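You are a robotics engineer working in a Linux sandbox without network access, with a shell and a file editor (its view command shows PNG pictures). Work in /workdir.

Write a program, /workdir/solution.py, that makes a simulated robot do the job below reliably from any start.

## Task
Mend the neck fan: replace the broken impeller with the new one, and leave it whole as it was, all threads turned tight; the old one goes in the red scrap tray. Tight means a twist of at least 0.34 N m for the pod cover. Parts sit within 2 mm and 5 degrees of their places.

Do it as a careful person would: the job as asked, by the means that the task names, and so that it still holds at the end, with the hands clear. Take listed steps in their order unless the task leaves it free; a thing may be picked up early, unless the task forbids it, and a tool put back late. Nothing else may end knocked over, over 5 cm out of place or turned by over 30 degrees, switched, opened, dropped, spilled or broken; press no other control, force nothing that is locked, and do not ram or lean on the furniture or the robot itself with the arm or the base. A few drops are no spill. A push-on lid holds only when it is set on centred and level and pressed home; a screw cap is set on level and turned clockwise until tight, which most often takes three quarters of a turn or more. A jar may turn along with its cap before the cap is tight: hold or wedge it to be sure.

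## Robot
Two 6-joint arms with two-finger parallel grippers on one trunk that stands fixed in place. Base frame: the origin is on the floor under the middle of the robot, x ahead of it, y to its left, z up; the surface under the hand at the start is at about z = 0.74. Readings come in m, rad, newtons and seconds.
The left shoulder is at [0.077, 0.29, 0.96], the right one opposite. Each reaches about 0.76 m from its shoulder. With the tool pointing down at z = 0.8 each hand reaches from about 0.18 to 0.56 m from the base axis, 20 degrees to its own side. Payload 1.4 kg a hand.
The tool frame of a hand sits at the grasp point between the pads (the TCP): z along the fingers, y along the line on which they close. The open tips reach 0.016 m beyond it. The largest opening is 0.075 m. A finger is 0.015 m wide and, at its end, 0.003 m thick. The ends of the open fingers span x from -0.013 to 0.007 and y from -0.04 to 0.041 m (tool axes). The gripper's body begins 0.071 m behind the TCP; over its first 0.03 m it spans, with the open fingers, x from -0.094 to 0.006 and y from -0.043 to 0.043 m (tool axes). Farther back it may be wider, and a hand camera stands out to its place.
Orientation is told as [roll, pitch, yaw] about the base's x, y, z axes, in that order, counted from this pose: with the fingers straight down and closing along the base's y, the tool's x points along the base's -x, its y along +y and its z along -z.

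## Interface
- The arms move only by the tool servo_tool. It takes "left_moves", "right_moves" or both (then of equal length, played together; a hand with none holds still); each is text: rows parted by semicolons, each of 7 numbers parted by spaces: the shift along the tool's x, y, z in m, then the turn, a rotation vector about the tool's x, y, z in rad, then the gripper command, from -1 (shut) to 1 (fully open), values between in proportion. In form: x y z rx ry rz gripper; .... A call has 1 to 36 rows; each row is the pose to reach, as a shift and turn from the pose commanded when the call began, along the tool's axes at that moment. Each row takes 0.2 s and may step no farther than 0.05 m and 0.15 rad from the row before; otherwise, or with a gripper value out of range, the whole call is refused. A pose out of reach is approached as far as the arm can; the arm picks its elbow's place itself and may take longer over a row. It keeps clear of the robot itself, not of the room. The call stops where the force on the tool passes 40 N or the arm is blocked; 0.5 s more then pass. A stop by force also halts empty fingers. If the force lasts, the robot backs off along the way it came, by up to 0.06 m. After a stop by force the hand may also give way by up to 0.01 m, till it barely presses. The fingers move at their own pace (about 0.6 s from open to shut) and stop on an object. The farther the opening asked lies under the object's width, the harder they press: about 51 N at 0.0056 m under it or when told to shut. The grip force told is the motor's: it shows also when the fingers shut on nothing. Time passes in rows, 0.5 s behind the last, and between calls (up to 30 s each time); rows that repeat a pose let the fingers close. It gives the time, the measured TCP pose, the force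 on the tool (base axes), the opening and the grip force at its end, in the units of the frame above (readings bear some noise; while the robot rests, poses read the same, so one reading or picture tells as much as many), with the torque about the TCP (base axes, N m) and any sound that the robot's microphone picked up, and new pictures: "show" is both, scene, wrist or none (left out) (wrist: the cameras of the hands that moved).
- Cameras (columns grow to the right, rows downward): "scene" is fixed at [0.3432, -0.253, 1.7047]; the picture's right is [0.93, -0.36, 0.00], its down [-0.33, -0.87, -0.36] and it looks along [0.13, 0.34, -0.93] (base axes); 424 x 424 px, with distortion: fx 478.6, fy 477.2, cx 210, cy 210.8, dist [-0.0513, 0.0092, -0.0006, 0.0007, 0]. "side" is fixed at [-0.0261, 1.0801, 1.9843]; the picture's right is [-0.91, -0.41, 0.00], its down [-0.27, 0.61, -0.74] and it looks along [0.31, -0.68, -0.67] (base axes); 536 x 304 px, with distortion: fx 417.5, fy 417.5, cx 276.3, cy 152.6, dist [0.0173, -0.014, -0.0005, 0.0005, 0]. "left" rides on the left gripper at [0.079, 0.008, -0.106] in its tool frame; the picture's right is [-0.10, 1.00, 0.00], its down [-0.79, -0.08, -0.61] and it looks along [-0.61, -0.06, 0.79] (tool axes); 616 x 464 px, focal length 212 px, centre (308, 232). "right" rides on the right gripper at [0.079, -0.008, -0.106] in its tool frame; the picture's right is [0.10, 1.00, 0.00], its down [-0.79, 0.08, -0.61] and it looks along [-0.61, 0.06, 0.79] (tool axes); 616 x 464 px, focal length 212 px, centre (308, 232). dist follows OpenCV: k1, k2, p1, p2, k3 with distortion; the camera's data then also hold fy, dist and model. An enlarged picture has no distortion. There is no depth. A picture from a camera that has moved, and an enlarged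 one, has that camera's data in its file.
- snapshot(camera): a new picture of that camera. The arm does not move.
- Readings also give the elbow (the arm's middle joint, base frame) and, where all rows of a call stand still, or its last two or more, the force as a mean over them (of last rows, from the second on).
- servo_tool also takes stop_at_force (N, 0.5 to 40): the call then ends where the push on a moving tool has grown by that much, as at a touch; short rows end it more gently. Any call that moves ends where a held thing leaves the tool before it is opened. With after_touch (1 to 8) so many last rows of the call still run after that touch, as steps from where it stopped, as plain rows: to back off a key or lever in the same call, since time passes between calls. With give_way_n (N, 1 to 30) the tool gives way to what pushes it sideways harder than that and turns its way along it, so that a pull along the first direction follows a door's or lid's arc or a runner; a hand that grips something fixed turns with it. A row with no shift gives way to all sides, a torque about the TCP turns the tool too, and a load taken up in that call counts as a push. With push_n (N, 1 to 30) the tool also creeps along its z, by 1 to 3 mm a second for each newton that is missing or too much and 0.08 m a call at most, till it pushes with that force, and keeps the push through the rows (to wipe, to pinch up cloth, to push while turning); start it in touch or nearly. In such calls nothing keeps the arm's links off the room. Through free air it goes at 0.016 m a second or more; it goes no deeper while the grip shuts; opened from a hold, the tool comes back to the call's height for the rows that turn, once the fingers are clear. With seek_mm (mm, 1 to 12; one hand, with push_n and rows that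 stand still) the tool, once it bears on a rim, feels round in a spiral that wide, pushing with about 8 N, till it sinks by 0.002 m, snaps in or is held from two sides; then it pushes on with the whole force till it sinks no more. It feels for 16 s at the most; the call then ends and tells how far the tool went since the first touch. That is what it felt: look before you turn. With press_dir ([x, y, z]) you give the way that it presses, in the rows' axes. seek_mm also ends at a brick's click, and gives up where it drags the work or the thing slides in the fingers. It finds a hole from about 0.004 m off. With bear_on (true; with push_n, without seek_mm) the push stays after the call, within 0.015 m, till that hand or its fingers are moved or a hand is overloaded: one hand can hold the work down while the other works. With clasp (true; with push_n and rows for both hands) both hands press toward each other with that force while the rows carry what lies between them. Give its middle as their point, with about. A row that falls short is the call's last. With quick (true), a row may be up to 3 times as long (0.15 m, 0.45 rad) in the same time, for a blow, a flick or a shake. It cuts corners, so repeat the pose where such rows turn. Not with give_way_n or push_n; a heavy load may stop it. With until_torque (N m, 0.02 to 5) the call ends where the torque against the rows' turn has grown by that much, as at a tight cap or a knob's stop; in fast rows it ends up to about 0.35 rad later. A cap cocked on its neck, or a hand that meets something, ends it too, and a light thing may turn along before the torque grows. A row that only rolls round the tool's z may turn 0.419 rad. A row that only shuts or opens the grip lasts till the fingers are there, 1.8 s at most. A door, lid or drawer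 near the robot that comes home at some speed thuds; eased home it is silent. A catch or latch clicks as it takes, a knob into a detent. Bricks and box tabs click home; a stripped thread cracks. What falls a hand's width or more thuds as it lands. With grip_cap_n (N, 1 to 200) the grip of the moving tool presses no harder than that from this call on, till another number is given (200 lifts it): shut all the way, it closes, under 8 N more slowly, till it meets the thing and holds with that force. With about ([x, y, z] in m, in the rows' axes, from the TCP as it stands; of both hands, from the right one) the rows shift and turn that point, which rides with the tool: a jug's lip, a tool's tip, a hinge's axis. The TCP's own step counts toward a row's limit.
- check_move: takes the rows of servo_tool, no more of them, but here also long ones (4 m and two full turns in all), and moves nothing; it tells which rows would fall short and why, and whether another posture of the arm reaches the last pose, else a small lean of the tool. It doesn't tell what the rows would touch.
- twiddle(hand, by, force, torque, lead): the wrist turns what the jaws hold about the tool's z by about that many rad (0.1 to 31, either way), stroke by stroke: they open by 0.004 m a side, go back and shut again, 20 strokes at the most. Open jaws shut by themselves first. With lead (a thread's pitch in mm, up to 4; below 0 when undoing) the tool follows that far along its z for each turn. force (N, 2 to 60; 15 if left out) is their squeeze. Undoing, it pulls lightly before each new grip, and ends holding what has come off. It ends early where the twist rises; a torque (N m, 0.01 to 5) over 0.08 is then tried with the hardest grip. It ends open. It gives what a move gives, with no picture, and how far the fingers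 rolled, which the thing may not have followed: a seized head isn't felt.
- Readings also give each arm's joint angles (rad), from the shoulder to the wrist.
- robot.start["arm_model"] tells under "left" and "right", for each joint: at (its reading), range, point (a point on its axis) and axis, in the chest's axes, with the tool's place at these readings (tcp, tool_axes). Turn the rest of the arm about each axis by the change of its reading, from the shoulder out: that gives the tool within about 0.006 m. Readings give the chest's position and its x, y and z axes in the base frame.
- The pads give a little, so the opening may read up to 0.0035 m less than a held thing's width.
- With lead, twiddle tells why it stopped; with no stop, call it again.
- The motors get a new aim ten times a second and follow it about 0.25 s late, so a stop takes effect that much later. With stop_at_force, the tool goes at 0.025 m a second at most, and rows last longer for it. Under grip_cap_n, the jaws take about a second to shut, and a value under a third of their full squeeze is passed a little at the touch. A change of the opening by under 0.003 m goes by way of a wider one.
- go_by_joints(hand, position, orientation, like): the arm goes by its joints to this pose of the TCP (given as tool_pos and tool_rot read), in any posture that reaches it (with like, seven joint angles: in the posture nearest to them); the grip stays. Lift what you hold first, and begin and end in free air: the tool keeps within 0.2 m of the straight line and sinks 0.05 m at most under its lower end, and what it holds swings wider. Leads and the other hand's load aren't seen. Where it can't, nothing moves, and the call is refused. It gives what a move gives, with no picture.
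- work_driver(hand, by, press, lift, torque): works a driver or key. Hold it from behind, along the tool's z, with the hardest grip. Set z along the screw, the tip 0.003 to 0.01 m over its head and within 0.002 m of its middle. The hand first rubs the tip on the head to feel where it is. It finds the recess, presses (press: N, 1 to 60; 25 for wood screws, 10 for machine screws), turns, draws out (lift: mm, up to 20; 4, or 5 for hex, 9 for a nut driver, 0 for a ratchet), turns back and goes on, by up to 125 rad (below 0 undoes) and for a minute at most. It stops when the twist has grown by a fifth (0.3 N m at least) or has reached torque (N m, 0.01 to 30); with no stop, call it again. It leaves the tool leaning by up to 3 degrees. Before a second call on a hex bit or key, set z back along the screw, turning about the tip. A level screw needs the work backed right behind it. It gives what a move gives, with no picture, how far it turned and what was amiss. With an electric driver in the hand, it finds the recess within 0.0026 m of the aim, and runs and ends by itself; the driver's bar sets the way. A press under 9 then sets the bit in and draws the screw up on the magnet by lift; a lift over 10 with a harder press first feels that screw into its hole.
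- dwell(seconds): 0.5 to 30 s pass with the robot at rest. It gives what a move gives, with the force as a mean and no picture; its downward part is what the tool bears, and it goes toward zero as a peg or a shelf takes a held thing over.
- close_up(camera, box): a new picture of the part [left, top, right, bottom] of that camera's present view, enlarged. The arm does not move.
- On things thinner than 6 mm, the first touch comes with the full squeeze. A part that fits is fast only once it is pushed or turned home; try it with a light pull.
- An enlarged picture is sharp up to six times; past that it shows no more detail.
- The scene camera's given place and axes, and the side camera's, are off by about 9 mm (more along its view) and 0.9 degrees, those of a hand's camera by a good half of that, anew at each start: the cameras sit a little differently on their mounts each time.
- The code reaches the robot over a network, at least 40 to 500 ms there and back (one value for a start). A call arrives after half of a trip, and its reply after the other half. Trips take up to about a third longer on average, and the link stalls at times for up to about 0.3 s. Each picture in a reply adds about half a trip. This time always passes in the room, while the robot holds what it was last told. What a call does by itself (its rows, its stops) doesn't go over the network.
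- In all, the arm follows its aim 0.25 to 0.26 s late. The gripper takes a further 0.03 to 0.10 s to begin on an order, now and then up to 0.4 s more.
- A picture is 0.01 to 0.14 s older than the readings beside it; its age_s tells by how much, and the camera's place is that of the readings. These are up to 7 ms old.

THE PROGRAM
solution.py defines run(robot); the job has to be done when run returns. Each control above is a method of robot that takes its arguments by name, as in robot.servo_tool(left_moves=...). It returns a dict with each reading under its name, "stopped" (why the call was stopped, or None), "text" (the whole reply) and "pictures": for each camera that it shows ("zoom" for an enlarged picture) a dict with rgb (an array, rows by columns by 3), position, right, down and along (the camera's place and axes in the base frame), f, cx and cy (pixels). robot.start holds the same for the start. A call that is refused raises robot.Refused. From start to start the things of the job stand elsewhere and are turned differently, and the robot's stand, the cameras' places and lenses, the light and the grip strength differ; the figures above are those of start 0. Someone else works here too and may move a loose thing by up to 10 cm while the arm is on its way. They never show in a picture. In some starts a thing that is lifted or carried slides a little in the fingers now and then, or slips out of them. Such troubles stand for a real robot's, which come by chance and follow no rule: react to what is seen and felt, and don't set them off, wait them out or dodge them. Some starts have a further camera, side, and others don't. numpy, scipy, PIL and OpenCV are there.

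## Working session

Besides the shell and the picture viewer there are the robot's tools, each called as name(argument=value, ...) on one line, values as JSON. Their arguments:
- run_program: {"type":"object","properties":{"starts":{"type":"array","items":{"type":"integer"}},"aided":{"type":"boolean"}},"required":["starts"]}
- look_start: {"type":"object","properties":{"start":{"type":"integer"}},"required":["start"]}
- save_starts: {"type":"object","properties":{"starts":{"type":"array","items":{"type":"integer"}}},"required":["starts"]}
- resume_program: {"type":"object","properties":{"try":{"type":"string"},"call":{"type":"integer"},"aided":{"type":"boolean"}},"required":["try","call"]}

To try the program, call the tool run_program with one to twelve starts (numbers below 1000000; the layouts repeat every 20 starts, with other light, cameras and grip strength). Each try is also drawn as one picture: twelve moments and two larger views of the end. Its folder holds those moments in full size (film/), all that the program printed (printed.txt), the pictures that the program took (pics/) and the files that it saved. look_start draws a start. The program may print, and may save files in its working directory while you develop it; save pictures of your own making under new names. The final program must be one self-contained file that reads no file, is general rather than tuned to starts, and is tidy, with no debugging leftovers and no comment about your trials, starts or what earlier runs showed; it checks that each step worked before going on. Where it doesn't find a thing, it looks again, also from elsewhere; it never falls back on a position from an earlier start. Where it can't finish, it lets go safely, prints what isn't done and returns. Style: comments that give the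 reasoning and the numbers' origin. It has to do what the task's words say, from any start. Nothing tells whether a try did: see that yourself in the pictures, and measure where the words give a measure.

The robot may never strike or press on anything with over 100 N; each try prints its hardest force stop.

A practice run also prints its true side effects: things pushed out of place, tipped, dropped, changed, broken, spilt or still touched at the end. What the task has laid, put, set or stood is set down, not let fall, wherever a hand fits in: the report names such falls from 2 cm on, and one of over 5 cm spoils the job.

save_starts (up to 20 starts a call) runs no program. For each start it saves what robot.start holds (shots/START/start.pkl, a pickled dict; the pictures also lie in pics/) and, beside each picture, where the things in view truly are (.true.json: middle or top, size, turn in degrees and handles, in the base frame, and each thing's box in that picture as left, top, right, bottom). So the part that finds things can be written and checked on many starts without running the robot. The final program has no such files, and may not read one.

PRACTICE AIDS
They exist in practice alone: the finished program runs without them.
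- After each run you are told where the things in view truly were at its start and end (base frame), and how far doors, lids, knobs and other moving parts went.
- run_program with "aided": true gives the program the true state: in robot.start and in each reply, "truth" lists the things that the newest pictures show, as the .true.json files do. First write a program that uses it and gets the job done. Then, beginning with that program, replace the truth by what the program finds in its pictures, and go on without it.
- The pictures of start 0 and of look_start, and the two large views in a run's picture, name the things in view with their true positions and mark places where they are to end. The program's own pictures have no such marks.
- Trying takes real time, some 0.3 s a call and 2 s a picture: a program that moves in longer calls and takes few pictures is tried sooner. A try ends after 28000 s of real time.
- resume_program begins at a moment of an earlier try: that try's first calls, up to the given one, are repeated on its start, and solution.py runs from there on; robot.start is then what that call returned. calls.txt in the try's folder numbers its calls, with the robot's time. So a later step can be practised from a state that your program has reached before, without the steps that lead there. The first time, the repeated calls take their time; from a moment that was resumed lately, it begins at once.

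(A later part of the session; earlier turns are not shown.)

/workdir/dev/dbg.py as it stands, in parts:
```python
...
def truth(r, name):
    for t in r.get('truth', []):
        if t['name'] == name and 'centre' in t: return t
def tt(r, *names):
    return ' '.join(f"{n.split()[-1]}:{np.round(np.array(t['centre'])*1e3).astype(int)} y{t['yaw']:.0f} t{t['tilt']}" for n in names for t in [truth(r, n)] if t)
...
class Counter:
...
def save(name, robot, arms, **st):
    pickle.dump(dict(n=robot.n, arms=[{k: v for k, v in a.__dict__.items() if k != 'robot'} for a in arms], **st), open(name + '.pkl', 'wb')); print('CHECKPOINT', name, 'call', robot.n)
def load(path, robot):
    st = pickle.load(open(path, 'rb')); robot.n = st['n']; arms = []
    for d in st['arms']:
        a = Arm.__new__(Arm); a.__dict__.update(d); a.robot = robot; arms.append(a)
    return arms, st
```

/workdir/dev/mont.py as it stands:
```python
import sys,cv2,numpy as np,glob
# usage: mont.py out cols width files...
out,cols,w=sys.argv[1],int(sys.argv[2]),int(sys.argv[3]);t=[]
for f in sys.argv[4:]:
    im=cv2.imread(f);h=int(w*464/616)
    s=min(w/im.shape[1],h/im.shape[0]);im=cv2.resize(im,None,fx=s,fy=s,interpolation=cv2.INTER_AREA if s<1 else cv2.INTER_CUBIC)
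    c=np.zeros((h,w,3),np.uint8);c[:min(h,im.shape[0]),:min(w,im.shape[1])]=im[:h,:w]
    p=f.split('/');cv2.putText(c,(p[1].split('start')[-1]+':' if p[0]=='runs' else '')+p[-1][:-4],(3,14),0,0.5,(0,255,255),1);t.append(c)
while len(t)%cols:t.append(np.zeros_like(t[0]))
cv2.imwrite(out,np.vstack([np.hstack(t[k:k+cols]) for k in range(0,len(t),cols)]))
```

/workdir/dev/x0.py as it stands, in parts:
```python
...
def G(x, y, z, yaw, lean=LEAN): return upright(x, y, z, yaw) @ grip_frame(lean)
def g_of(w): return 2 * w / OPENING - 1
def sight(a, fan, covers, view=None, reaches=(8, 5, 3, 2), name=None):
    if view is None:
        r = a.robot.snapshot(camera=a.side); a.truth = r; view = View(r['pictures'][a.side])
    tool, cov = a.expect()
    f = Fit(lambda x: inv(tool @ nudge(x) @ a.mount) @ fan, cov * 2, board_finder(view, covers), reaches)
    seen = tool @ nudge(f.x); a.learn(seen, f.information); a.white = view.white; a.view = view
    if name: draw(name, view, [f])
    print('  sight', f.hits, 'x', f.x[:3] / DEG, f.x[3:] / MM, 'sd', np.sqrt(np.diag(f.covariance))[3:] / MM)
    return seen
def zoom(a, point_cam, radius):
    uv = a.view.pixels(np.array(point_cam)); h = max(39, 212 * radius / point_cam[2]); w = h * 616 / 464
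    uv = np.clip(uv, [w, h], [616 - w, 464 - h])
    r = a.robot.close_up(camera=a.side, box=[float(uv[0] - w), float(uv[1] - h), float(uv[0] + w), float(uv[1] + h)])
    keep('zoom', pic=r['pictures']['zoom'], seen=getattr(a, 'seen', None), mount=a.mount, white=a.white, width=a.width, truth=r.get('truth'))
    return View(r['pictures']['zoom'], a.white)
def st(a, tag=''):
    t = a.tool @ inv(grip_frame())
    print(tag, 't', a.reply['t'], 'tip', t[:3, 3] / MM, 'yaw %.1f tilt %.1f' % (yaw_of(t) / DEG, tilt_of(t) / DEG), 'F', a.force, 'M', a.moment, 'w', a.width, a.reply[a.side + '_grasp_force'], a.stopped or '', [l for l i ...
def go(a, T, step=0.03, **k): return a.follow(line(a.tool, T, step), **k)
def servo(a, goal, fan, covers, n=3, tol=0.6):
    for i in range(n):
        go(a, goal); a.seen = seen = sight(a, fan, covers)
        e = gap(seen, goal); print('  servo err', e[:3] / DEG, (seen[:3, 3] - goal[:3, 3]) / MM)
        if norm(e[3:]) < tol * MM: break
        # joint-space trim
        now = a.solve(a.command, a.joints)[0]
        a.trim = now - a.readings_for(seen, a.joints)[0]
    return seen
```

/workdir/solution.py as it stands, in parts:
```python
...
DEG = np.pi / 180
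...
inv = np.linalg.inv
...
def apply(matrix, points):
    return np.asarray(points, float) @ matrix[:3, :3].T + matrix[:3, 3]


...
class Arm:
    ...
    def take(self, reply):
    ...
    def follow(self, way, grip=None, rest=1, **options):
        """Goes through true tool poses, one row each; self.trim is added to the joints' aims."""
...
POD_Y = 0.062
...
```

```bash
cd /workdir; head -32 runs/008_start3/printed.txt | cut -c1-220
```

```text
[64] [ 0.    0.01  0.   -0.   -0.    0.  ]
base [71] [ 1.45  1.13 -1.41 -0.16  0.67 -0.78]
  sight [49, 25, 8, 33, 23, 34, 33] x [ 1.72 -0.11  3.44] [ 0.25  1.75 -2.01] sd [0.34 0.41 0.32]
  sight [50, 2, 9, 46, 25, 33, 30] x [-0.29  0.15  0.29] [-0.09  2.51  0.27] sd [0.12 0.13 0.15]
  sight [27, 0, 6, 21, 15, 35, 0] x [0.22 0.27 0.12] [-0.86 -1.52  1.11] sd [0.16 0.16 0.27]
  sight [34, 22, 8, 27, 22, 34, 31] x [0.02 0.24 0.02] [0.54 0.9  0.89] sd [0.08 0.1  0.11]
[-0.39 -0.25  0.12 -0.26 -1.44 -3.98] [-1.66  0.92  0.37] [ 0.28 -0.    0.01] [-0.63  0.24  0.21]
  sight [29, 0, 0, 3, 13, 32, 5] x [ 0.08 -0.15  0.1 ] [-0.13 -0.62 -0.13] sd [0.07 0.11 0.17]
  servo err [0.34 0.11 0.37] [ 0.55 -0.38  0.97]
  sight [29, 0, 0, 3, 13, 31, 6] x [ 0.12 -0.09  0.18] [-0.25 -0.37  0.22] sd [0.06 0.11 0.13]
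  servo err [-0.02  0.   -0.26] [ 0.26  0.13 -0.67]
  sight [30, 0, 0, 2, 13, 33, 7] x [ 0.16 -0.05  0.14] [ 0.19 -0.03  0.41] sd [0.06 0.1  0.14]
  servo err [-0.15 -0.07 -0.24] [-0.52  0.52 -1.34]
  sight [31, 0, 0, 1, 9, 33, 9] x [ 0.02 -0.14  0.08] [ 0.26  0.26 -0.09] sd [0.05 0.08 0.11]
  servo err [-0.17  0.09 -0.26] [-0.7   0.17  1.75]
  sight [31, 0, 0, 1, 9, 33, 9] x [ 0.06 -0.14  0.11] [ 0.45  0.15 -0.24] sd [0.05 0.07 0.1 ]
  servo err [-0.22  0.01  0.04] [-0.71  0.03  0.41]
  sight [31, 0, 0, 1, 8, 33, 9] x [ 0.06 -0.09  0.06] [ 0.3   0.15 -0.2 ] sd [0.05 0.08 0.1 ]
  servo err [-0.24 -0.02  0.07] [-0.57 -0.    0.43]
 t 21.6 tip [454.38 122.68 774.35] yaw -64.1 tilt 0.2 F [-4.8  1.9  1.5] M [ 0.02  0.05 -0.02] w 0.0751 0.0  []
Traceback (most recent call last):
  File "solution.py", line 541, in run
    save('c1', robot, [a, b], fan=fan, c=c, h=h)
    ~~~~^^^^^^^^^^^^^^^^^^^^^^^^^^^^^^^^^^^^^^^^
  File "solution.py", line 480, in save
    pickle.dump(dict(n=robot.n, arms=[{k: v for k, v in a.__dict__.items() if k != 'robot'} for a in arms], **st), open(name + '.pkl', 'wb')); print('CHECKPOINT', name, 'call', robot.n)
    ~~~~~~~~~~~^^^^^^^^^^^^^^^^^^^^^^^^^^^^^^^^^^^^^^^^^^^^^^^^^^^^^^^^^^^^^^^^^^^^^^^^^^^^^^^^^^^^^^^^^^^^^^^^^^^^^^^^^^^^^^^^^^^^^^^^^^^^^^
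_pickle.PicklingError: Can't pickle <class '<run_path>.View'>: import of module '<run_path>' failed
```

```bash
cd /workdir; sed -i "s/if k != 'robot'} for a in arms/if k not in ('robot', 'view')} for a in arms/" dev/dbg.py; sed -i "s/^    print('  sight'/    if name: print('  sight'/; s/print('  servo err'/print('  se'/" dev/x0.py; cat src/[1-4]0_*.py dev/dbg.py dev/x0.py dev/x1.py > solution.py
```

```text
(no output)
```

run_program(starts=[3], aided=true)

```text
start 3: the program ran to its end; ended at 36 s after 35 calls; force stops 0; side effects: nf cover is still touched; picture: runs/009_start3/film.png
truly, at the start (base frame, m): new impeller middle [0.367, 0.03, 0.752], turned -85.0 degrees; pod cover middle [0.455, 0.123, 0.78], turned -90.0 degrees; broken impeller middle [0.455, 0.123, 0.768], turned -90.0 degrees; red scrap tray top [0.543, 0.0, 0.744], turned 16.0 degrees; pink fan box middle [0.385, -0.226, 0.778], turned -91.0 degrees; neck fan body middle [0.522, 0.185, 0.769], turned -90.0 degrees; purple fan box middle [0.385, -0.312, 0.778], turned -90.0 degrees; red scrap tray middle [0.543, 0.0, 0.755], turned 16.0 degrees; scent pad middle [0.503, 0.505, 0.745], turned -90.0 degrees; white lead box middle [0.398, -0.391, 0.76], turned -89.0 degrees; yellow key middle [0.363, 0.575, 0.745], turned -90.0 degrees; blue cell middle [0.453, 0.573, 0.754], turned -90.0 degrees; scent cap middle [0.568, 0.505, 0.745], turned -90.0 degrees; shipping label middle [0.568, -0.34, 0.815], turned -90.0 degrees
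truly, at the end (base frame, m): new impeller middle [0.367, 0.03, 0.752], turned -85.0 degrees; retaining knob middle [0.457, 0.123, 0.778], turned -89.0 degrees; pod cover middle [0.457, 0.123, 0.781], turned -11.0 degrees; broken impeller middle [0.457, 0.123, 0.768], turned -89.0 degrees; red scrap tray top [0.543, 0.0, 0.744], turned 16.0 degrees; neck fan body middle [0.522, 0.186, 0.769], turned -89.0 degrees; red scrap tray middle [0.543, 0.0, 0.755], turned 16.0 degrees; purple fan box middle [0.385, -0.312, 0.778], turned -90.0 degrees; white lead box middle [0.398, -0.391, 0.76], turned -89.0 degrees; pink fan box middle [0.385, -0.226, 0.778], turned -91.0 degrees; fan carton left bottom flap middle [0.35, -0.55, 0.749], turned to 0.0 degrees (shut 90.0, open 0.0); fan carton front bottom flap middle [0.347, -0.57, 0.742], turned to 0.0 degrees (shut 90.0, open 0.0); leaflet middle [0.809, 0.057, 0.873], turned -85.0 degrees; shipping label middle [0.568, -0.34, 0.815], turned -90.0 degrees; fan carton left wall middle [0.448, -0.55, 0.749], turned to 2.0 degrees (shut 90.0, open 0.0); fan carton middle [0.448, -0.57, 0.742], turned -90.0 degrees
truly, parts that move: fan carton left bottom flap turns from 90 (shut) to 0 (open) degrees: 0 at the start, 0 to 0 on the way, 0 at the end; fan carton front bottom flap turns from 90 (shut) to 0 (open) degrees: 0 at the start, 0 to 0 on the way, 0 at the end; fan carton left wall turns from 90 (shut) to 0 (open) degrees: 2 at the start, 2 to 2 on the way, 2 at the end
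    0.01  0.   -0.   -0.    0.  ]
base [71] [ 1.35  1.24 -1.51 -0.18  0.65 -0.79]
  sight [48, 25, 7, 33, 23, 35, 35] x [ 1.72 -0.17  3.43] [ 0.28  1.75 -1.92] sd [0.33 0.4  0.32]
  sight [50, 3, 8, 46, 26, 33, 28] x [-0.26  0.24  0.31] [-0.03  2.36  0.26] sd [0.12 0.14 0.15]
  sight [27, 0, 6, 19, 16, 34, 0] x [0.32 0.26 0.14] [-0.76 -1.39  1.08] sd [0.16 0.18 0.29]
  sight [34, 22, 8, 27, 22, 32, 30] x [-0.08  0.18  0.01] [0.44 0.9  0.66] sd [0.09 0.1  0.12]
[-0.39 -0.3   0.18 -0.31 -1.48 -3.99] [-1.44  0.91  0.3 ] [ 0.25 -0.03  0.01] [-0.52  0.24  0.19]
  se [ 0.16 -0.24  0.25] [-0.16 -0.62 -0.26]
  se [-0.2  -0.18  0.1 ] [-1.94  0.85 -2.09]
  se [-0.06 -0.04  0.03] [-0.39  0.27 -0.84]
  se [ 0.15  0.4  -0.2 ] [ 2.22 -0.84  4.78]
  se [ 0.11  0.26 -0.18] [-0.65  0.37 -0.49]
  se [ 0.01  0.22 -0.16] [ 1.88 -0.61  0.09]
 t 21.5 tip [456.98 122.89 774.08] yaw -64.1 tilt 0.1 F [-4.7  1.   0.4] M [ 0.05 -0.04  0.02] w 0.0751 0.2  []
CHECKPOINT c1 call 24
closed t 24.6 tip [455.23 123.08 773.23] yaw -64.1 tilt 0.5 F [-3.9   1.06  0.13] M [ 0.   -0.07  0.01] w 0.0583 22.3  []
cover:[455 123 780] y-90 t0 body:[522 185 769] y-90 t0
 t 25.9 tip [456.46 121.91 773.31] yaw -56.3 tilt 0.5 F [-1.4  2.8 -0.1] M [-0.24  0.1  -0.4 ] w 0.0583 22.0  []
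cover:[457 123 780] y-82 t1 body:[522 187 770] y-88 t1
 t 27.2 tip [456.66 122.12 773.22] yaw -45.7 tilt 0.3 F [3.8 0.5 0.5] M [-0.01  0.28 -0.26] w 0.0583 22.0  []
cover:[457 123 780] y-72 t0 body:[522 187 769] y-88 t0
 t 28.5 tip [456.07 121.92 773.07] yaw -34.6 tilt 0.4 F [ 5.5 -1.   1.8] M [-0.15  0.3  -0.1 ] w 0.0583 22.5  []
cover:[457 123 780] y-60 t0 body:[522 187 769] y-89 t0
 t 29.8 tip [455.94 121.78 773.51] yaw -24.7 tilt 0.5 F [ 5.3 -1.4  1. ] M [-0.16  0.27 -0.09] w 0.0583 22.6  []
cover:[457 123 780] y-51 t0 body:[522 186 769] y-89 t0
 t 31.1 tip [455.8  122.04 773.32] yaw -14.8 tilt 0.4 F [-2.1  2.4  1.6] M [-0.09 -0.01 -0.08] w 0.0583 22.3  []
cover:[457 123 780] y-41 t0 body:[522 186 769] y-89 t0
 t 32.4 tip [456.03 121.76 773.45] yaw -4.7 tilt 0.5 F [1.2 0.3 0.6] M [-0.2   0.13 -0.09] w 0.0583 22.2  []
cover:[457 123 780] y-31 t0 body:[522 186 769] y-89 t0
 t 33.8 tip [455.89 121.83 773.55] yaw 5.5 tilt 0.4 F [-2.5  3.1  1.2] M [-0.15 -0.08 -0.09] w 0.0583 22.4  []
cover:[457 123 781] y-20 t0 body:[522 186 769] y-89 t0
 t 35.1 tip [455.96 121.68 773.66] yaw 15.1 tilt 0.4 F [-5.7  3.2  1.1] M [-0.13 -0.08 -0.1 ] w 0.0583 22.2  []
cover:[457 123 781] y-11 t0 body:[522 186 769] y-89 t0
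CHECKPOINT c2 call 35
```

```bash
cd /workdir; R=runs/009_start3; ls $R/pics/*.png | tail -12 | tr '\n' ' '; python3 dev/mont.py v/a.png 3 616 $R/s-40.png $(ls $R/pics/*.png | tail -12 | sed -n '1p;2p;6p;11p;12p')
```

```text
runs/009_start3/pics/028_zoom.png runs/009_start3/pics/029_left.png runs/009_start3/pics/030_left.png runs/009_start3/pics/031_left.png runs/009_start3/pics/033_left.png runs/009_start3/pics/034_left.png runs/009_start3/pics/035_left.png runs/009_start3/pics/036_left.png runs/009_start3/pics/038_left.png runs/009_start3/pics/039_left.png runs/009_start3/pics/040_left.png runs/009_start3/pics/041_zoom.png 
```

View /workdir/v/a.png

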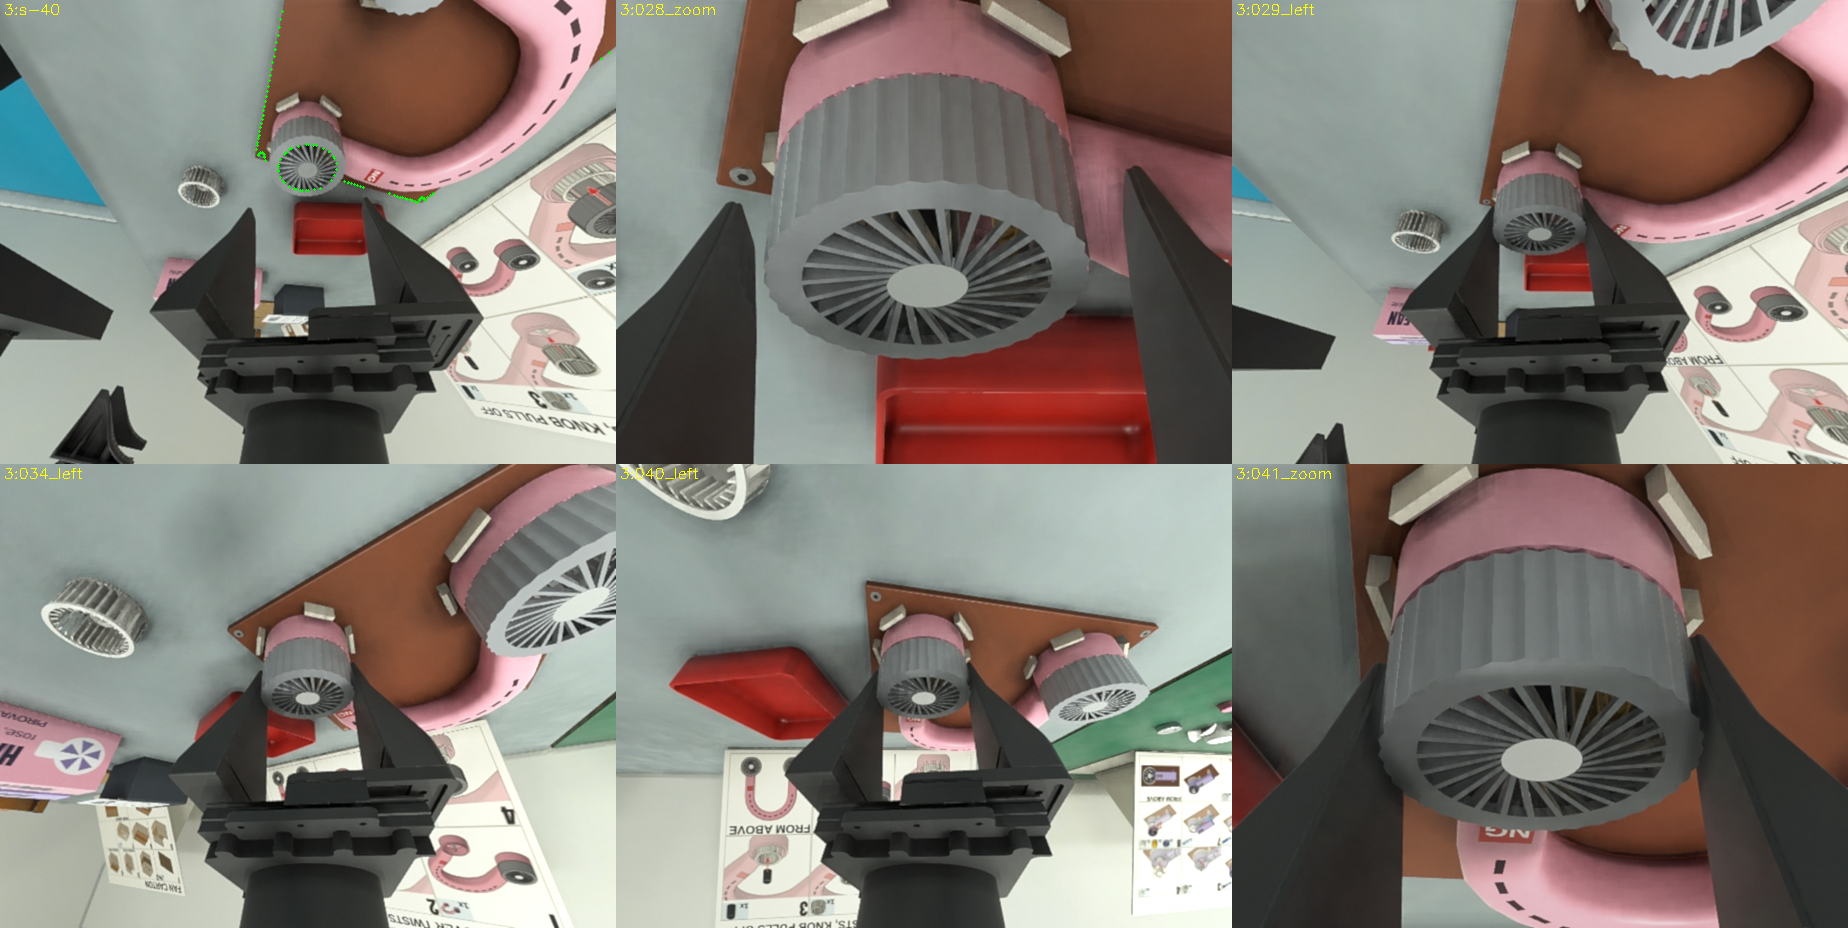

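```bash
cd /workdir; cat > dev/x2.py <<'EOF'
def run(robot):
    robot = Counter(robot)
    (a, b), S = load('/workdir/runs/009_start3/c2.pkl', robot); fan, c, h = S['fan'], S['c'], S['h']
    a.trim *= 0
    c = c + [0.001, 0, 0]
    for s in range(6):
        a.follow([], grip=1, rest=2)
        go(a, G(c[0], c[1], 0.775, h - 40 * DEG))
        a.follow([], grip=-1, rest=4, grip_cap_n=25)
        a.follow([G(c[0], c[1], 0.775 + 0.0007 * j / 12, h + (-40 + 80 * j / 12) * DEG) for j in range(1, 13)], show='wrist'); st(a); print(tt(a.reply, 'pod cover', 'neck fan body'))
        go(a, G(c[0], c[1], 0.783, h + 40 * DEG), show='wrist', step=0.002); st(a, 'lift'); print(tt(a.reply, 'pod cover', 'neck fan body'))
        if truth(a.reply, 'pod cover')['centre'][2] > 0.785 and truth(a.reply, 'neck fan body')['centre'][2] < 0.770: break
        go(a, G(c[0], c[1], 0.774, h + 40 * DEG), step=0.002)
    go(a, G(c[0], c[1], 0.81, h + 30 * DEG), step=0.005)
    a.seen = sight(a, fan, (POD_Y,)); zoom(a, apply(inv(a.seen @ a.mount), c + [0, 0, .015]), 0.05); st(a); print(tt(a.truth, 'pod cover', 'neck fan body'))
    P = (c[0] - 0.1, c[1] + 0.1)
    go(a, G(*P, 0.81, h)); go(a, G(*P, 0.76, h)); go(a, G(*P, 0.738, h), step=0.002, stop_at_force=6); st(a, 'down')
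    a.follow([], grip=1, rest=3); go(a, G(*P, 0.81, h), show='wrist'); print(tt(a.reply, 'pod cover', 'neck fan body'))
    for lean in (20, 0, -15):
        go(a, G(c[0], c[1], 0.815, 0, lean * DEG)); a.seen = sight(a, fan, (POD_Y,)); zoom(a, apply(inv(a.seen @ a.mount), c - [0, 0, .01]), 0.036)
    print(tt(a.truth, 'retaining knob', 'neck fan body'))
    save('c3', robot, [a, b], fan=fan, c=c, h=h)
EOF
cat src/[1-4]0_*.py dev/dbg.py dev/x0.py dev/x2.py > solution.py
```

```text
(no output)
```

resume_program(try="009_start3", call=35, aided=true)

```text
start 3: the program crashed; ended at 63 s after 19 calls; force stops 0; side effects: none; picture: runs/010_start3/film.png
truly, at the start (base frame, m): new impeller middle [0.367, 0.03, 0.752], turned -85.0 degrees; pod cover middle [0.455, 0.123, 0.78], turned -90.0 degrees; broken impeller middle [0.455, 0.123, 0.768], turned -90.0 degrees; red scrap tray top [0.543, 0.0, 0.744], turned 16.0 degrees; pink fan box middle [0.385, -0.226, 0.778], turned -91.0 degrees; neck fan body middle [0.522, 0.185, 0.769], turned -90.0 degrees; purple fan box middle [0.385, -0.312, 0.778], turned -90.0 degrees; red scrap tray middle [0.543, 0.0, 0.755], turned 16.0 degrees; scent pad middle [0.503, 0.505, 0.745], turned -90.0 degrees; white lead box middle [0.398, -0.391, 0.76], turned -89.0 degrees; yellow key middle [0.363, 0.575, 0.745], turned -90.0 degrees; blue cell middle [0.453, 0.573, 0.754], turned -90.0 degrees; scent cap middle [0.568, 0.505, 0.745], turned -90.0 degrees; shipping label middle [0.568, -0.34, 0.815], turned -90.0 degrees
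truly, at the end (base frame, m): new impeller middle [0.367, 0.03, 0.752], turned -85.0 degrees; retaining knob middle [0.457, 0.123, 0.778], turned -89.0 degrees; pod cover middle [0.357, 0.223, 0.752], turned 29.0 degrees; broken impeller middle [0.457, 0.123, 0.768], turned -89.0 degrees; red scrap tray top [0.543, 0.0, 0.744], turned 16.0 degrees; neck fan body middle [0.522, 0.186, 0.769], turned -89.0 degrees; red scrap tray middle [0.543, 0.0, 0.755], turned 16.0 degrees; purple fan box middle [0.385, -0.312, 0.778], turned -90.0 degrees; white lead box middle [0.398, -0.391, 0.76], turned -89.0 degrees; pink fan box middle [0.385, -0.226, 0.778], turned -91.0 degrees; fan carton left bottom flap middle [0.35, -0.55, 0.749], turned to 0.0 degrees (shut 90.0, open 0.0); fan carton front bottom flap middle [0.347, -0.57, 0.742], turned to 0.0 degrees (shut 90.0, open 0.0); leaflet middle [0.809, 0.057, 0.873], turned -85.0 degrees; shipping label middle [0.568, -0.34, 0.815], turned -90.0 degrees; fan carton left wall middle [0.448, -0.55, 0.749], turned to 2.0 degrees (shut 90.0, open 0.0); fan carton middle [0.448, -0.57, 0.742], turned -90.0 degrees
truly, parts that move: fan carton left bottom flap turns from 90 (shut) to 0 (open) degrees: 0 at the start, 0 to 0 on the way, 0 at the end; fan carton front bottom flap turns from 90 (shut) to 0 (open) degrees: 0 at the start, 0 to 0 on the way, 0 at the end; fan carton left wall turns from 90 (shut) to 0 (open) degrees: 2 at the start, 2 to 2 on the way, 2 at the end
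 t 45.2 tip [456.83 122.61 777.12] yaw 15.4 tilt 0.4 F [-4.3  2.7  0.7] M [-0.1  -0.05 -0.05] w 0.0589 21.2  []
cover:[457 122 783] y69 t0 body:[522 186 769] y-89 t0
lift t 46.8 tip [455.76 121.92 781.59] yaw 15.4 tilt 0.4 F [ 2.4 -0.9 -2.3] M [-0.07  0.   -0.07] w 0.0589 21.8  []
cover:[456 122 786] y69 t0 body:[522 186 769] y-89 t0
 t 48.9 tip [456.71 122.91 808.87] yaw 6.1 tilt 0.4 F [-0.4  0.6 -2.3] M [-0.01 -0.04  0.  ] w 0.0589 21.3  []
cover:[456 122 814] y59 t1 body:[522 186 769] y-89 t0
down t 55.4 tip [356.67 223.5  745.21] yaw -23.9 tilt 0.3 F [ 2.5 -0.7  1.7] M [-0.04  0.07  0.01] w 0.0589 20.9 stopped in row 12 (left hand): the force on the tool changed by as much as was asked; the commanded pose now lies on the row's line, as far along as the tool got ["stopped in row 12 (left hand): the force on the tool changed by as much as was asked; the commanded pose now lies on the row's line, as far along as the tool got"]
cover:[357 223 752] y29 t0 body:[522 186 769] y-89 t0
Traceback (most recent call last):
  File "solution.py", line 540, in run
    go(a, G(c[0], c[1], 0.815, 0, lean * DEG)); a.seen = sight(a, fan, (POD_Y,)); zoom(a, apply(inv(a.seen @ a.mount), c - [0, 0, .01]), 0.036)
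    ~~^^^^^^^^^^^^^^^^^^^^^^^^^^^^^^^^^^^^^^^^
  File "solution.py", line 511, in go
    def go(a, T, step=0.03, **k): return a.follow(line(a.tool, T, step), **k)
                                         ~~~~~~~~^^^^^^^^^^^^^^^^^^^^^^^^^^^^
  File "solution.py", line 352, in follow
    raise Trouble("a pose is out of the %s arm's reach" % self.side)
<run_path>.Trouble: a pose is out of the left arm's reach
```

```bash
cd /workdir; R=$(ls -d runs/010*); echo $R; python3 dev/mont.py v/a.png 2 800 $(ls $R/pics/*zoom.png | tail -4)
```

```text
runs/010_start3
```

View /workdir/v/a.png

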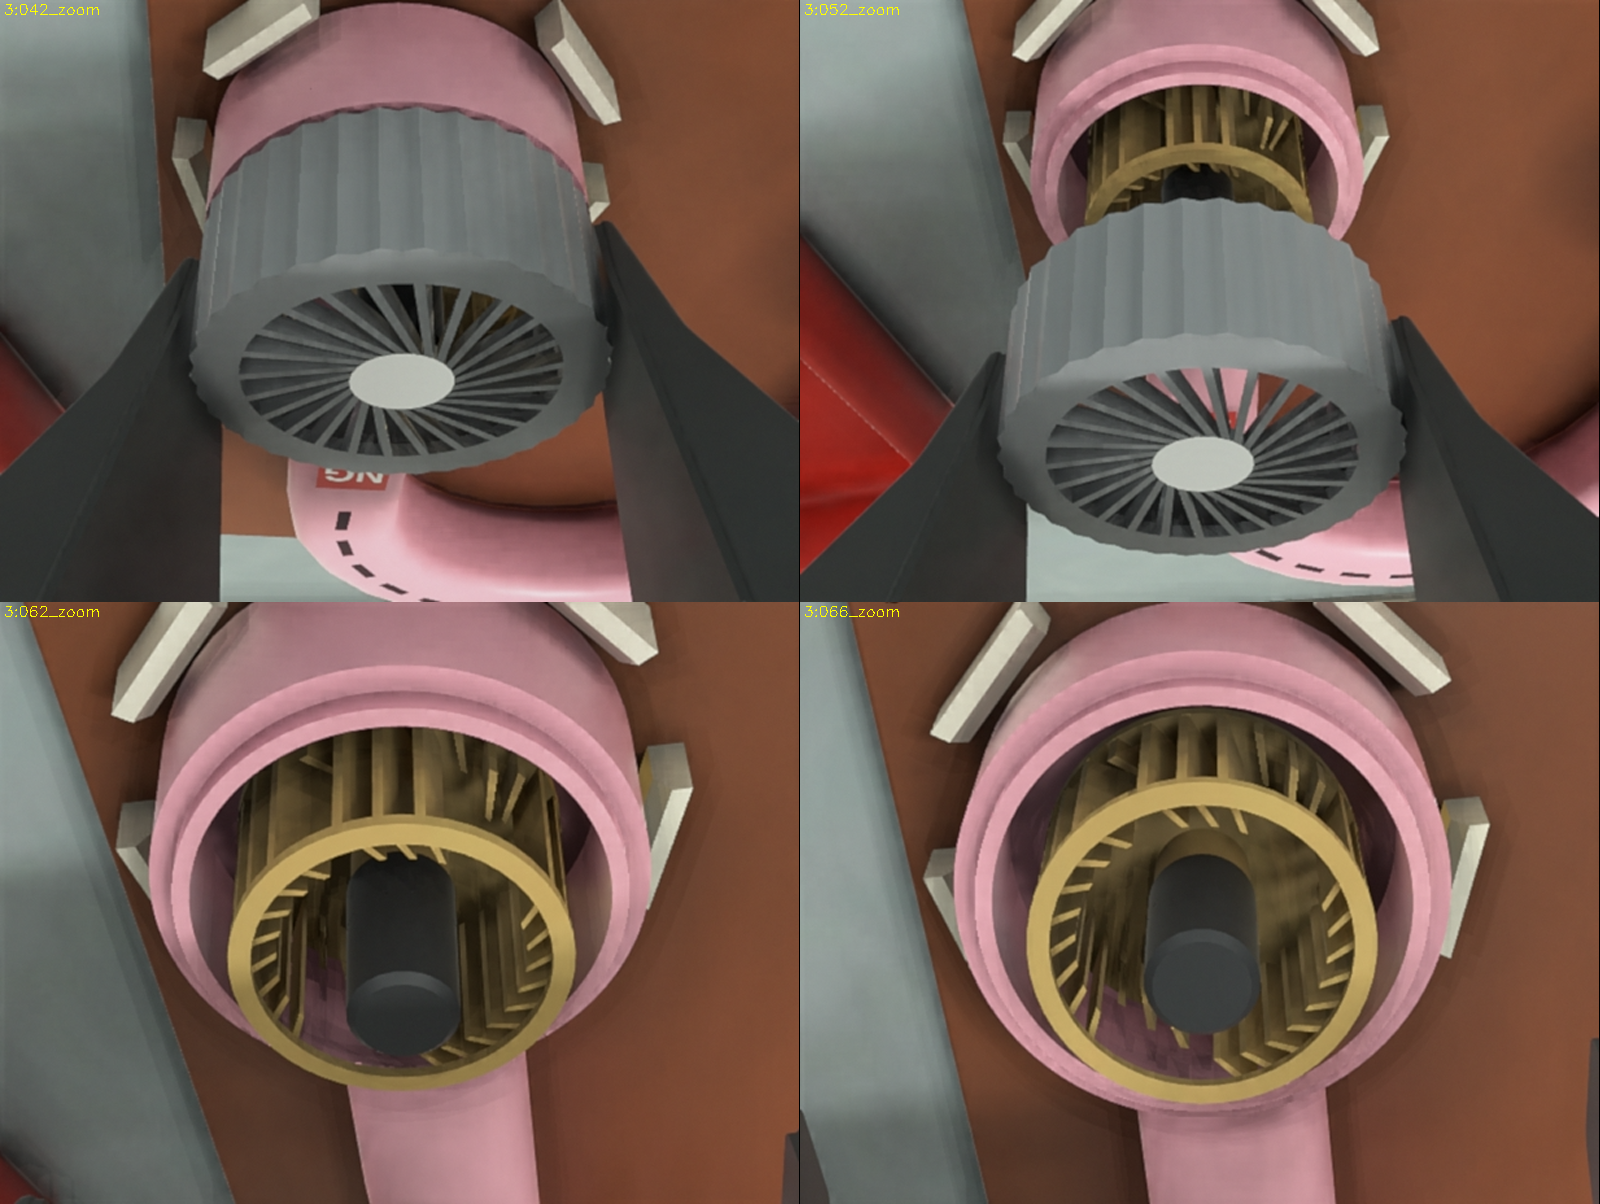

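```bash
cd /workdir; cat runs/010_start3/calls.txt | tail -8; cat > dev/x3.py <<'EOF'
def resync(a):
    a.take(a.robot.start); a.command = a.read; a.trim *= 0
def run(robot):
    robot = Counter(robot)
    (a, b), S = load('/workdir/runs/009_start3/c2.pkl', robot); fan, c, h = S['fan'], S['c'], S['h']
    robot.n = 54; resync(a); a.grip = 1
    c = c + [0.002, 0, 0]
    N = ('retaining knob', 'broken impeller', 'neck fan body')
    def look(z=0.775, r=0.036):
        a.seen = sight(a, fan, (POD_Y,)); zoom(a, apply(inv(a.seen @ a.mount), [c[0], c[1], z]), r); print(tt(a.truth, *N))
    y = 0
    a.grip = g_of(0.021)
    servo(a, G(c[0], c[1], 0.795, y), fan, (POD_Y,), n=2)
    servo(a, G(c[0], c[1], 0.780, y), fan, (POD_Y,), n=2); st(a); look()
    a.follow([], grip=-1, rest=5, grip_cap_n=40); st(a, 'closed'); look()
    for k in range(1, 9):
        a.follow([G(c[0], c[1], 0.780 + 0.003 * k, y)], show='wrist'); st(a); print(tt(a.reply, *N))
    look()
    save('c4', robot, [a, b], fan=fan, c=c, h=h)
EOF
cat src/[1-4]0_*.py dev/dbg.py dev/x0.py dev/x3.py > solution.py
```

```text
47 56.9 s servo_tool
48 58.3 s servo_tool
49 60.2 s servo_tool
50 60.4 s snapshot
51 60.6 s close_up
52 62.1 s servo_tool
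53 62.3 s snapshot
54 62.5 s close_up
```

resume_program(try="010_start3", call=54, aided=true)

```text
start 3: the program ran to its end; ended at 80 s after 23 calls; force stops 0; side effects: nf knob is still touched; picture: runs/011_start3/film.png
truly, at the start (base frame, m): new impeller middle [0.367, 0.03, 0.752], turned -85.0 degrees; pod cover middle [0.455, 0.123, 0.78], turned -90.0 degrees; broken impeller middle [0.455, 0.123, 0.768], turned -90.0 degrees; red scrap tray top [0.543, 0.0, 0.744], turned 16.0 degrees; pink fan box middle [0.385, -0.226, 0.778], turned -91.0 degrees; neck fan body middle [0.522, 0.185, 0.769], turned -90.0 degrees; purple fan box middle [0.385, -0.312, 0.778], turned -90.0 degrees; red scrap tray middle [0.543, 0.0, 0.755], turned 16.0 degrees; scent pad middle [0.503, 0.505, 0.745], turned -90.0 degrees; white lead box middle [0.398, -0.391, 0.76], turned -89.0 degrees; yellow key middle [0.363, 0.575, 0.745], turned -90.0 degrees; blue cell middle [0.453, 0.573, 0.754], turned -90.0 degrees; scent cap middle [0.568, 0.505, 0.745], turned -90.0 degrees; shipping label middle [0.568, -0.34, 0.815], turned -90.0 degrees
truly, at the end (base frame, m): new impeller middle [0.367, 0.03, 0.752], turned -85.0 degrees; retaining knob middle [0.453, 0.125, 0.79], turned -93.0 degrees; pod cover middle [0.357, 0.223, 0.752], turned 29.0 degrees; broken impeller middle [0.452, 0.125, 0.781], turned -90.0 degrees; red scrap tray top [0.543, 0.0, 0.744], turned 16.0 degrees; neck fan body middle [0.519, 0.186, 0.776], turned -91.0 degrees; red scrap tray middle [0.543, 0.0, 0.755], turned 16.0 degrees; purple fan box middle [0.385, -0.312, 0.778], turned -90.0 degrees; white lead box middle [0.398, -0.391, 0.76], turned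 -89.0 degrees; pink fan box middle [0.385, -0.226, 0.778], turned -91.0 degrees; fan carton left bottom flap middle [0.35, -0.55, 0.749], turned to 0.0 degrees (shut 90.0, open 0.0); fan carton front bottom flap middle [0.347, -0.57, 0.742], turned to 0.0 degrees (shut 90.0, open 0.0); shipping label middle [0.568, -0.34, 0.815], turned -90.0 degrees; fan carton left wall middle [0.448, -0.55, 0.749], turned to 2.0 degrees (shut 90.0, open 0.0); leaflet middle [0.809, 0.057, 0.873], turned -85.0 degrees; fan carton middle [0.448, -0.57, 0.742], turned -90.0 degrees
truly, parts that move: fan carton left bottom flap turns from 90 (shut) to 0 (open) degrees: 0 at the start, 0 to 0 on the way, 0 at the end; fan carton front bottom flap turns from 90 (shut) to 0 (open) degrees: 0 at the start, 0 to 0 on the way, 0 at the end; fan carton left wall turns from 90 (shut) to 0 (open) degrees: 2 at the start, 2 to 2 on the way, 2 at the end
  se [-0.37 -0.93 -0.23] [-3.11  0.36 -2.62]
  se [ 0.13  0.08 -0.01] [ 0.1  -0.91 -0.62]
  se [-0.13  0.31  0.03] [ 0.27 -0.99  3.88]
  se [-0.53  0.25 -0.03] [ 0.3  -2.19  3.14]
 t 67.7 tip [457.86 121.87 781.75] yaw -0.0 tilt 0.4 F [-6.6  2.4  8.8] M [-0.1  -0.04 -0.01] w 0.0205 0.0  ['heard: pop']
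knob:[457 123 779] y-89 t0 impeller:[457 122 769] y-88 t5 body:[522 186 769] y-89 t0
closed t 70.5 tip [458.62 123.25 781.45] yaw -0.0 tilt 0.3 F [-0.77  0.12  8.05] M [-0.02  0.01 -0.03] w 0.0116 35.1  ['heard: snap']
knob:[457 122 778] y-93 t3 impeller:[457 122 768] y-88 t1 body:[522 186 769] y-89 t0
 t 72.0 tip [458.61 123.58 781.52] yaw 0.0 tilt 0.5 F [ 1.7 -1.9  8.5] M [-0.01  0.01 -0.06] w 0.0116 35.1  []
knob:[457 122 778] y-93 t3 impeller:[457 122 768] y-88 t1 body:[522 186 769] y-89 t0
 t 73.1 tip [458.64 123.7  782.13] yaw 0.1 tilt 0.6 F [ 3.1 -2.5  3.2] M [ 0.01 -0.02 -0.07] w 0.0116 35.0  []
knob:[457 122 778] y-93 t3 impeller:[457 122 768] y-88 t1 body:[522 186 769] y-89 t0
 t 74.2 tip [458.73 123.81 782.92] yaw 0.2 tilt 0.6 F [ 0.6  0.4 -2.2] M [-0.08 -0.09 -0.03] w 0.0116 35.0  []
knob:[457 123 778] y-93 t3 impeller:[457 122 768] y-88 t1 body:[522 186 769] y-89 t0
 t 75.3 tip [458.18 124.1  785.39] yaw 0.1 tilt 0.3 F [ 1.1 -0.3 -3.8] M [-0.09 -0.1  -0.05] w 0.0116 35.3  []
knob:[457 123 780] y-93 t3 impeller:[456 123 770] y-88 t1 body:[522 186 770] y-89 t1
 t 76.4 tip [457.67 124.23 787.78] yaw 0.3 tilt 0.3 F [ 1.  -1.  -4.5] M [-0.12 -0.06 -0.04] w 0.0116 35.4  []
knob:[456 123 782] y-93 t3 impeller:[456 123 773] y-89 t2 body:[522 186 771] y-90 t2
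 t 77.5 tip [456.97 124.84 790.93] yaw 0.2 tilt 0.1 F [-3.6  1.2 -3.6] M [-0.13 -0.06  0.05] w 0.0116 35.3  []
knob:[455 124 786] y-93 t3 impeller:[455 124 776] y-89 t3 body:[521 186 774] y-90 t3
 t 78.6 tip [456.2  125.09 793.68] yaw 0.2 tilt 0.5 F [-1.2 -0.1 -4.1] M [-0.12 -0.04  0.  ] w 0.0116 34.7  []
knob:[454 124 788] y-93 t4 impeller:[454 124 778] y-89 t4 body:[521 186 775] y-90 t4
 t 79.7 tip [454.83 126.1  796.05] yaw 0.2 tilt 0.8 F [-0.3 -0.5 -5. ] M [-0.14  0.03  0.03] w 0.0115 34.2  []
knob:[453 125 790] y-93 t4 impeller:[452 125 781] y-90 t5 body:[519 186 776] y-91 t5
knob:[453 125 790] y-93 t4 impeller:[452 125 781] y-90 t5 body:[519 186 776] y-91 t5
CHECKPOINT c4 call 77
```

```bash
cd /workdir; R=$(ls -d runs/011*); echo $R; python3 dev/mont.py v/a.png 3 616 $(ls $R/pics/*zoom.png | tail -3)
```

```text
runs/011_start3
```

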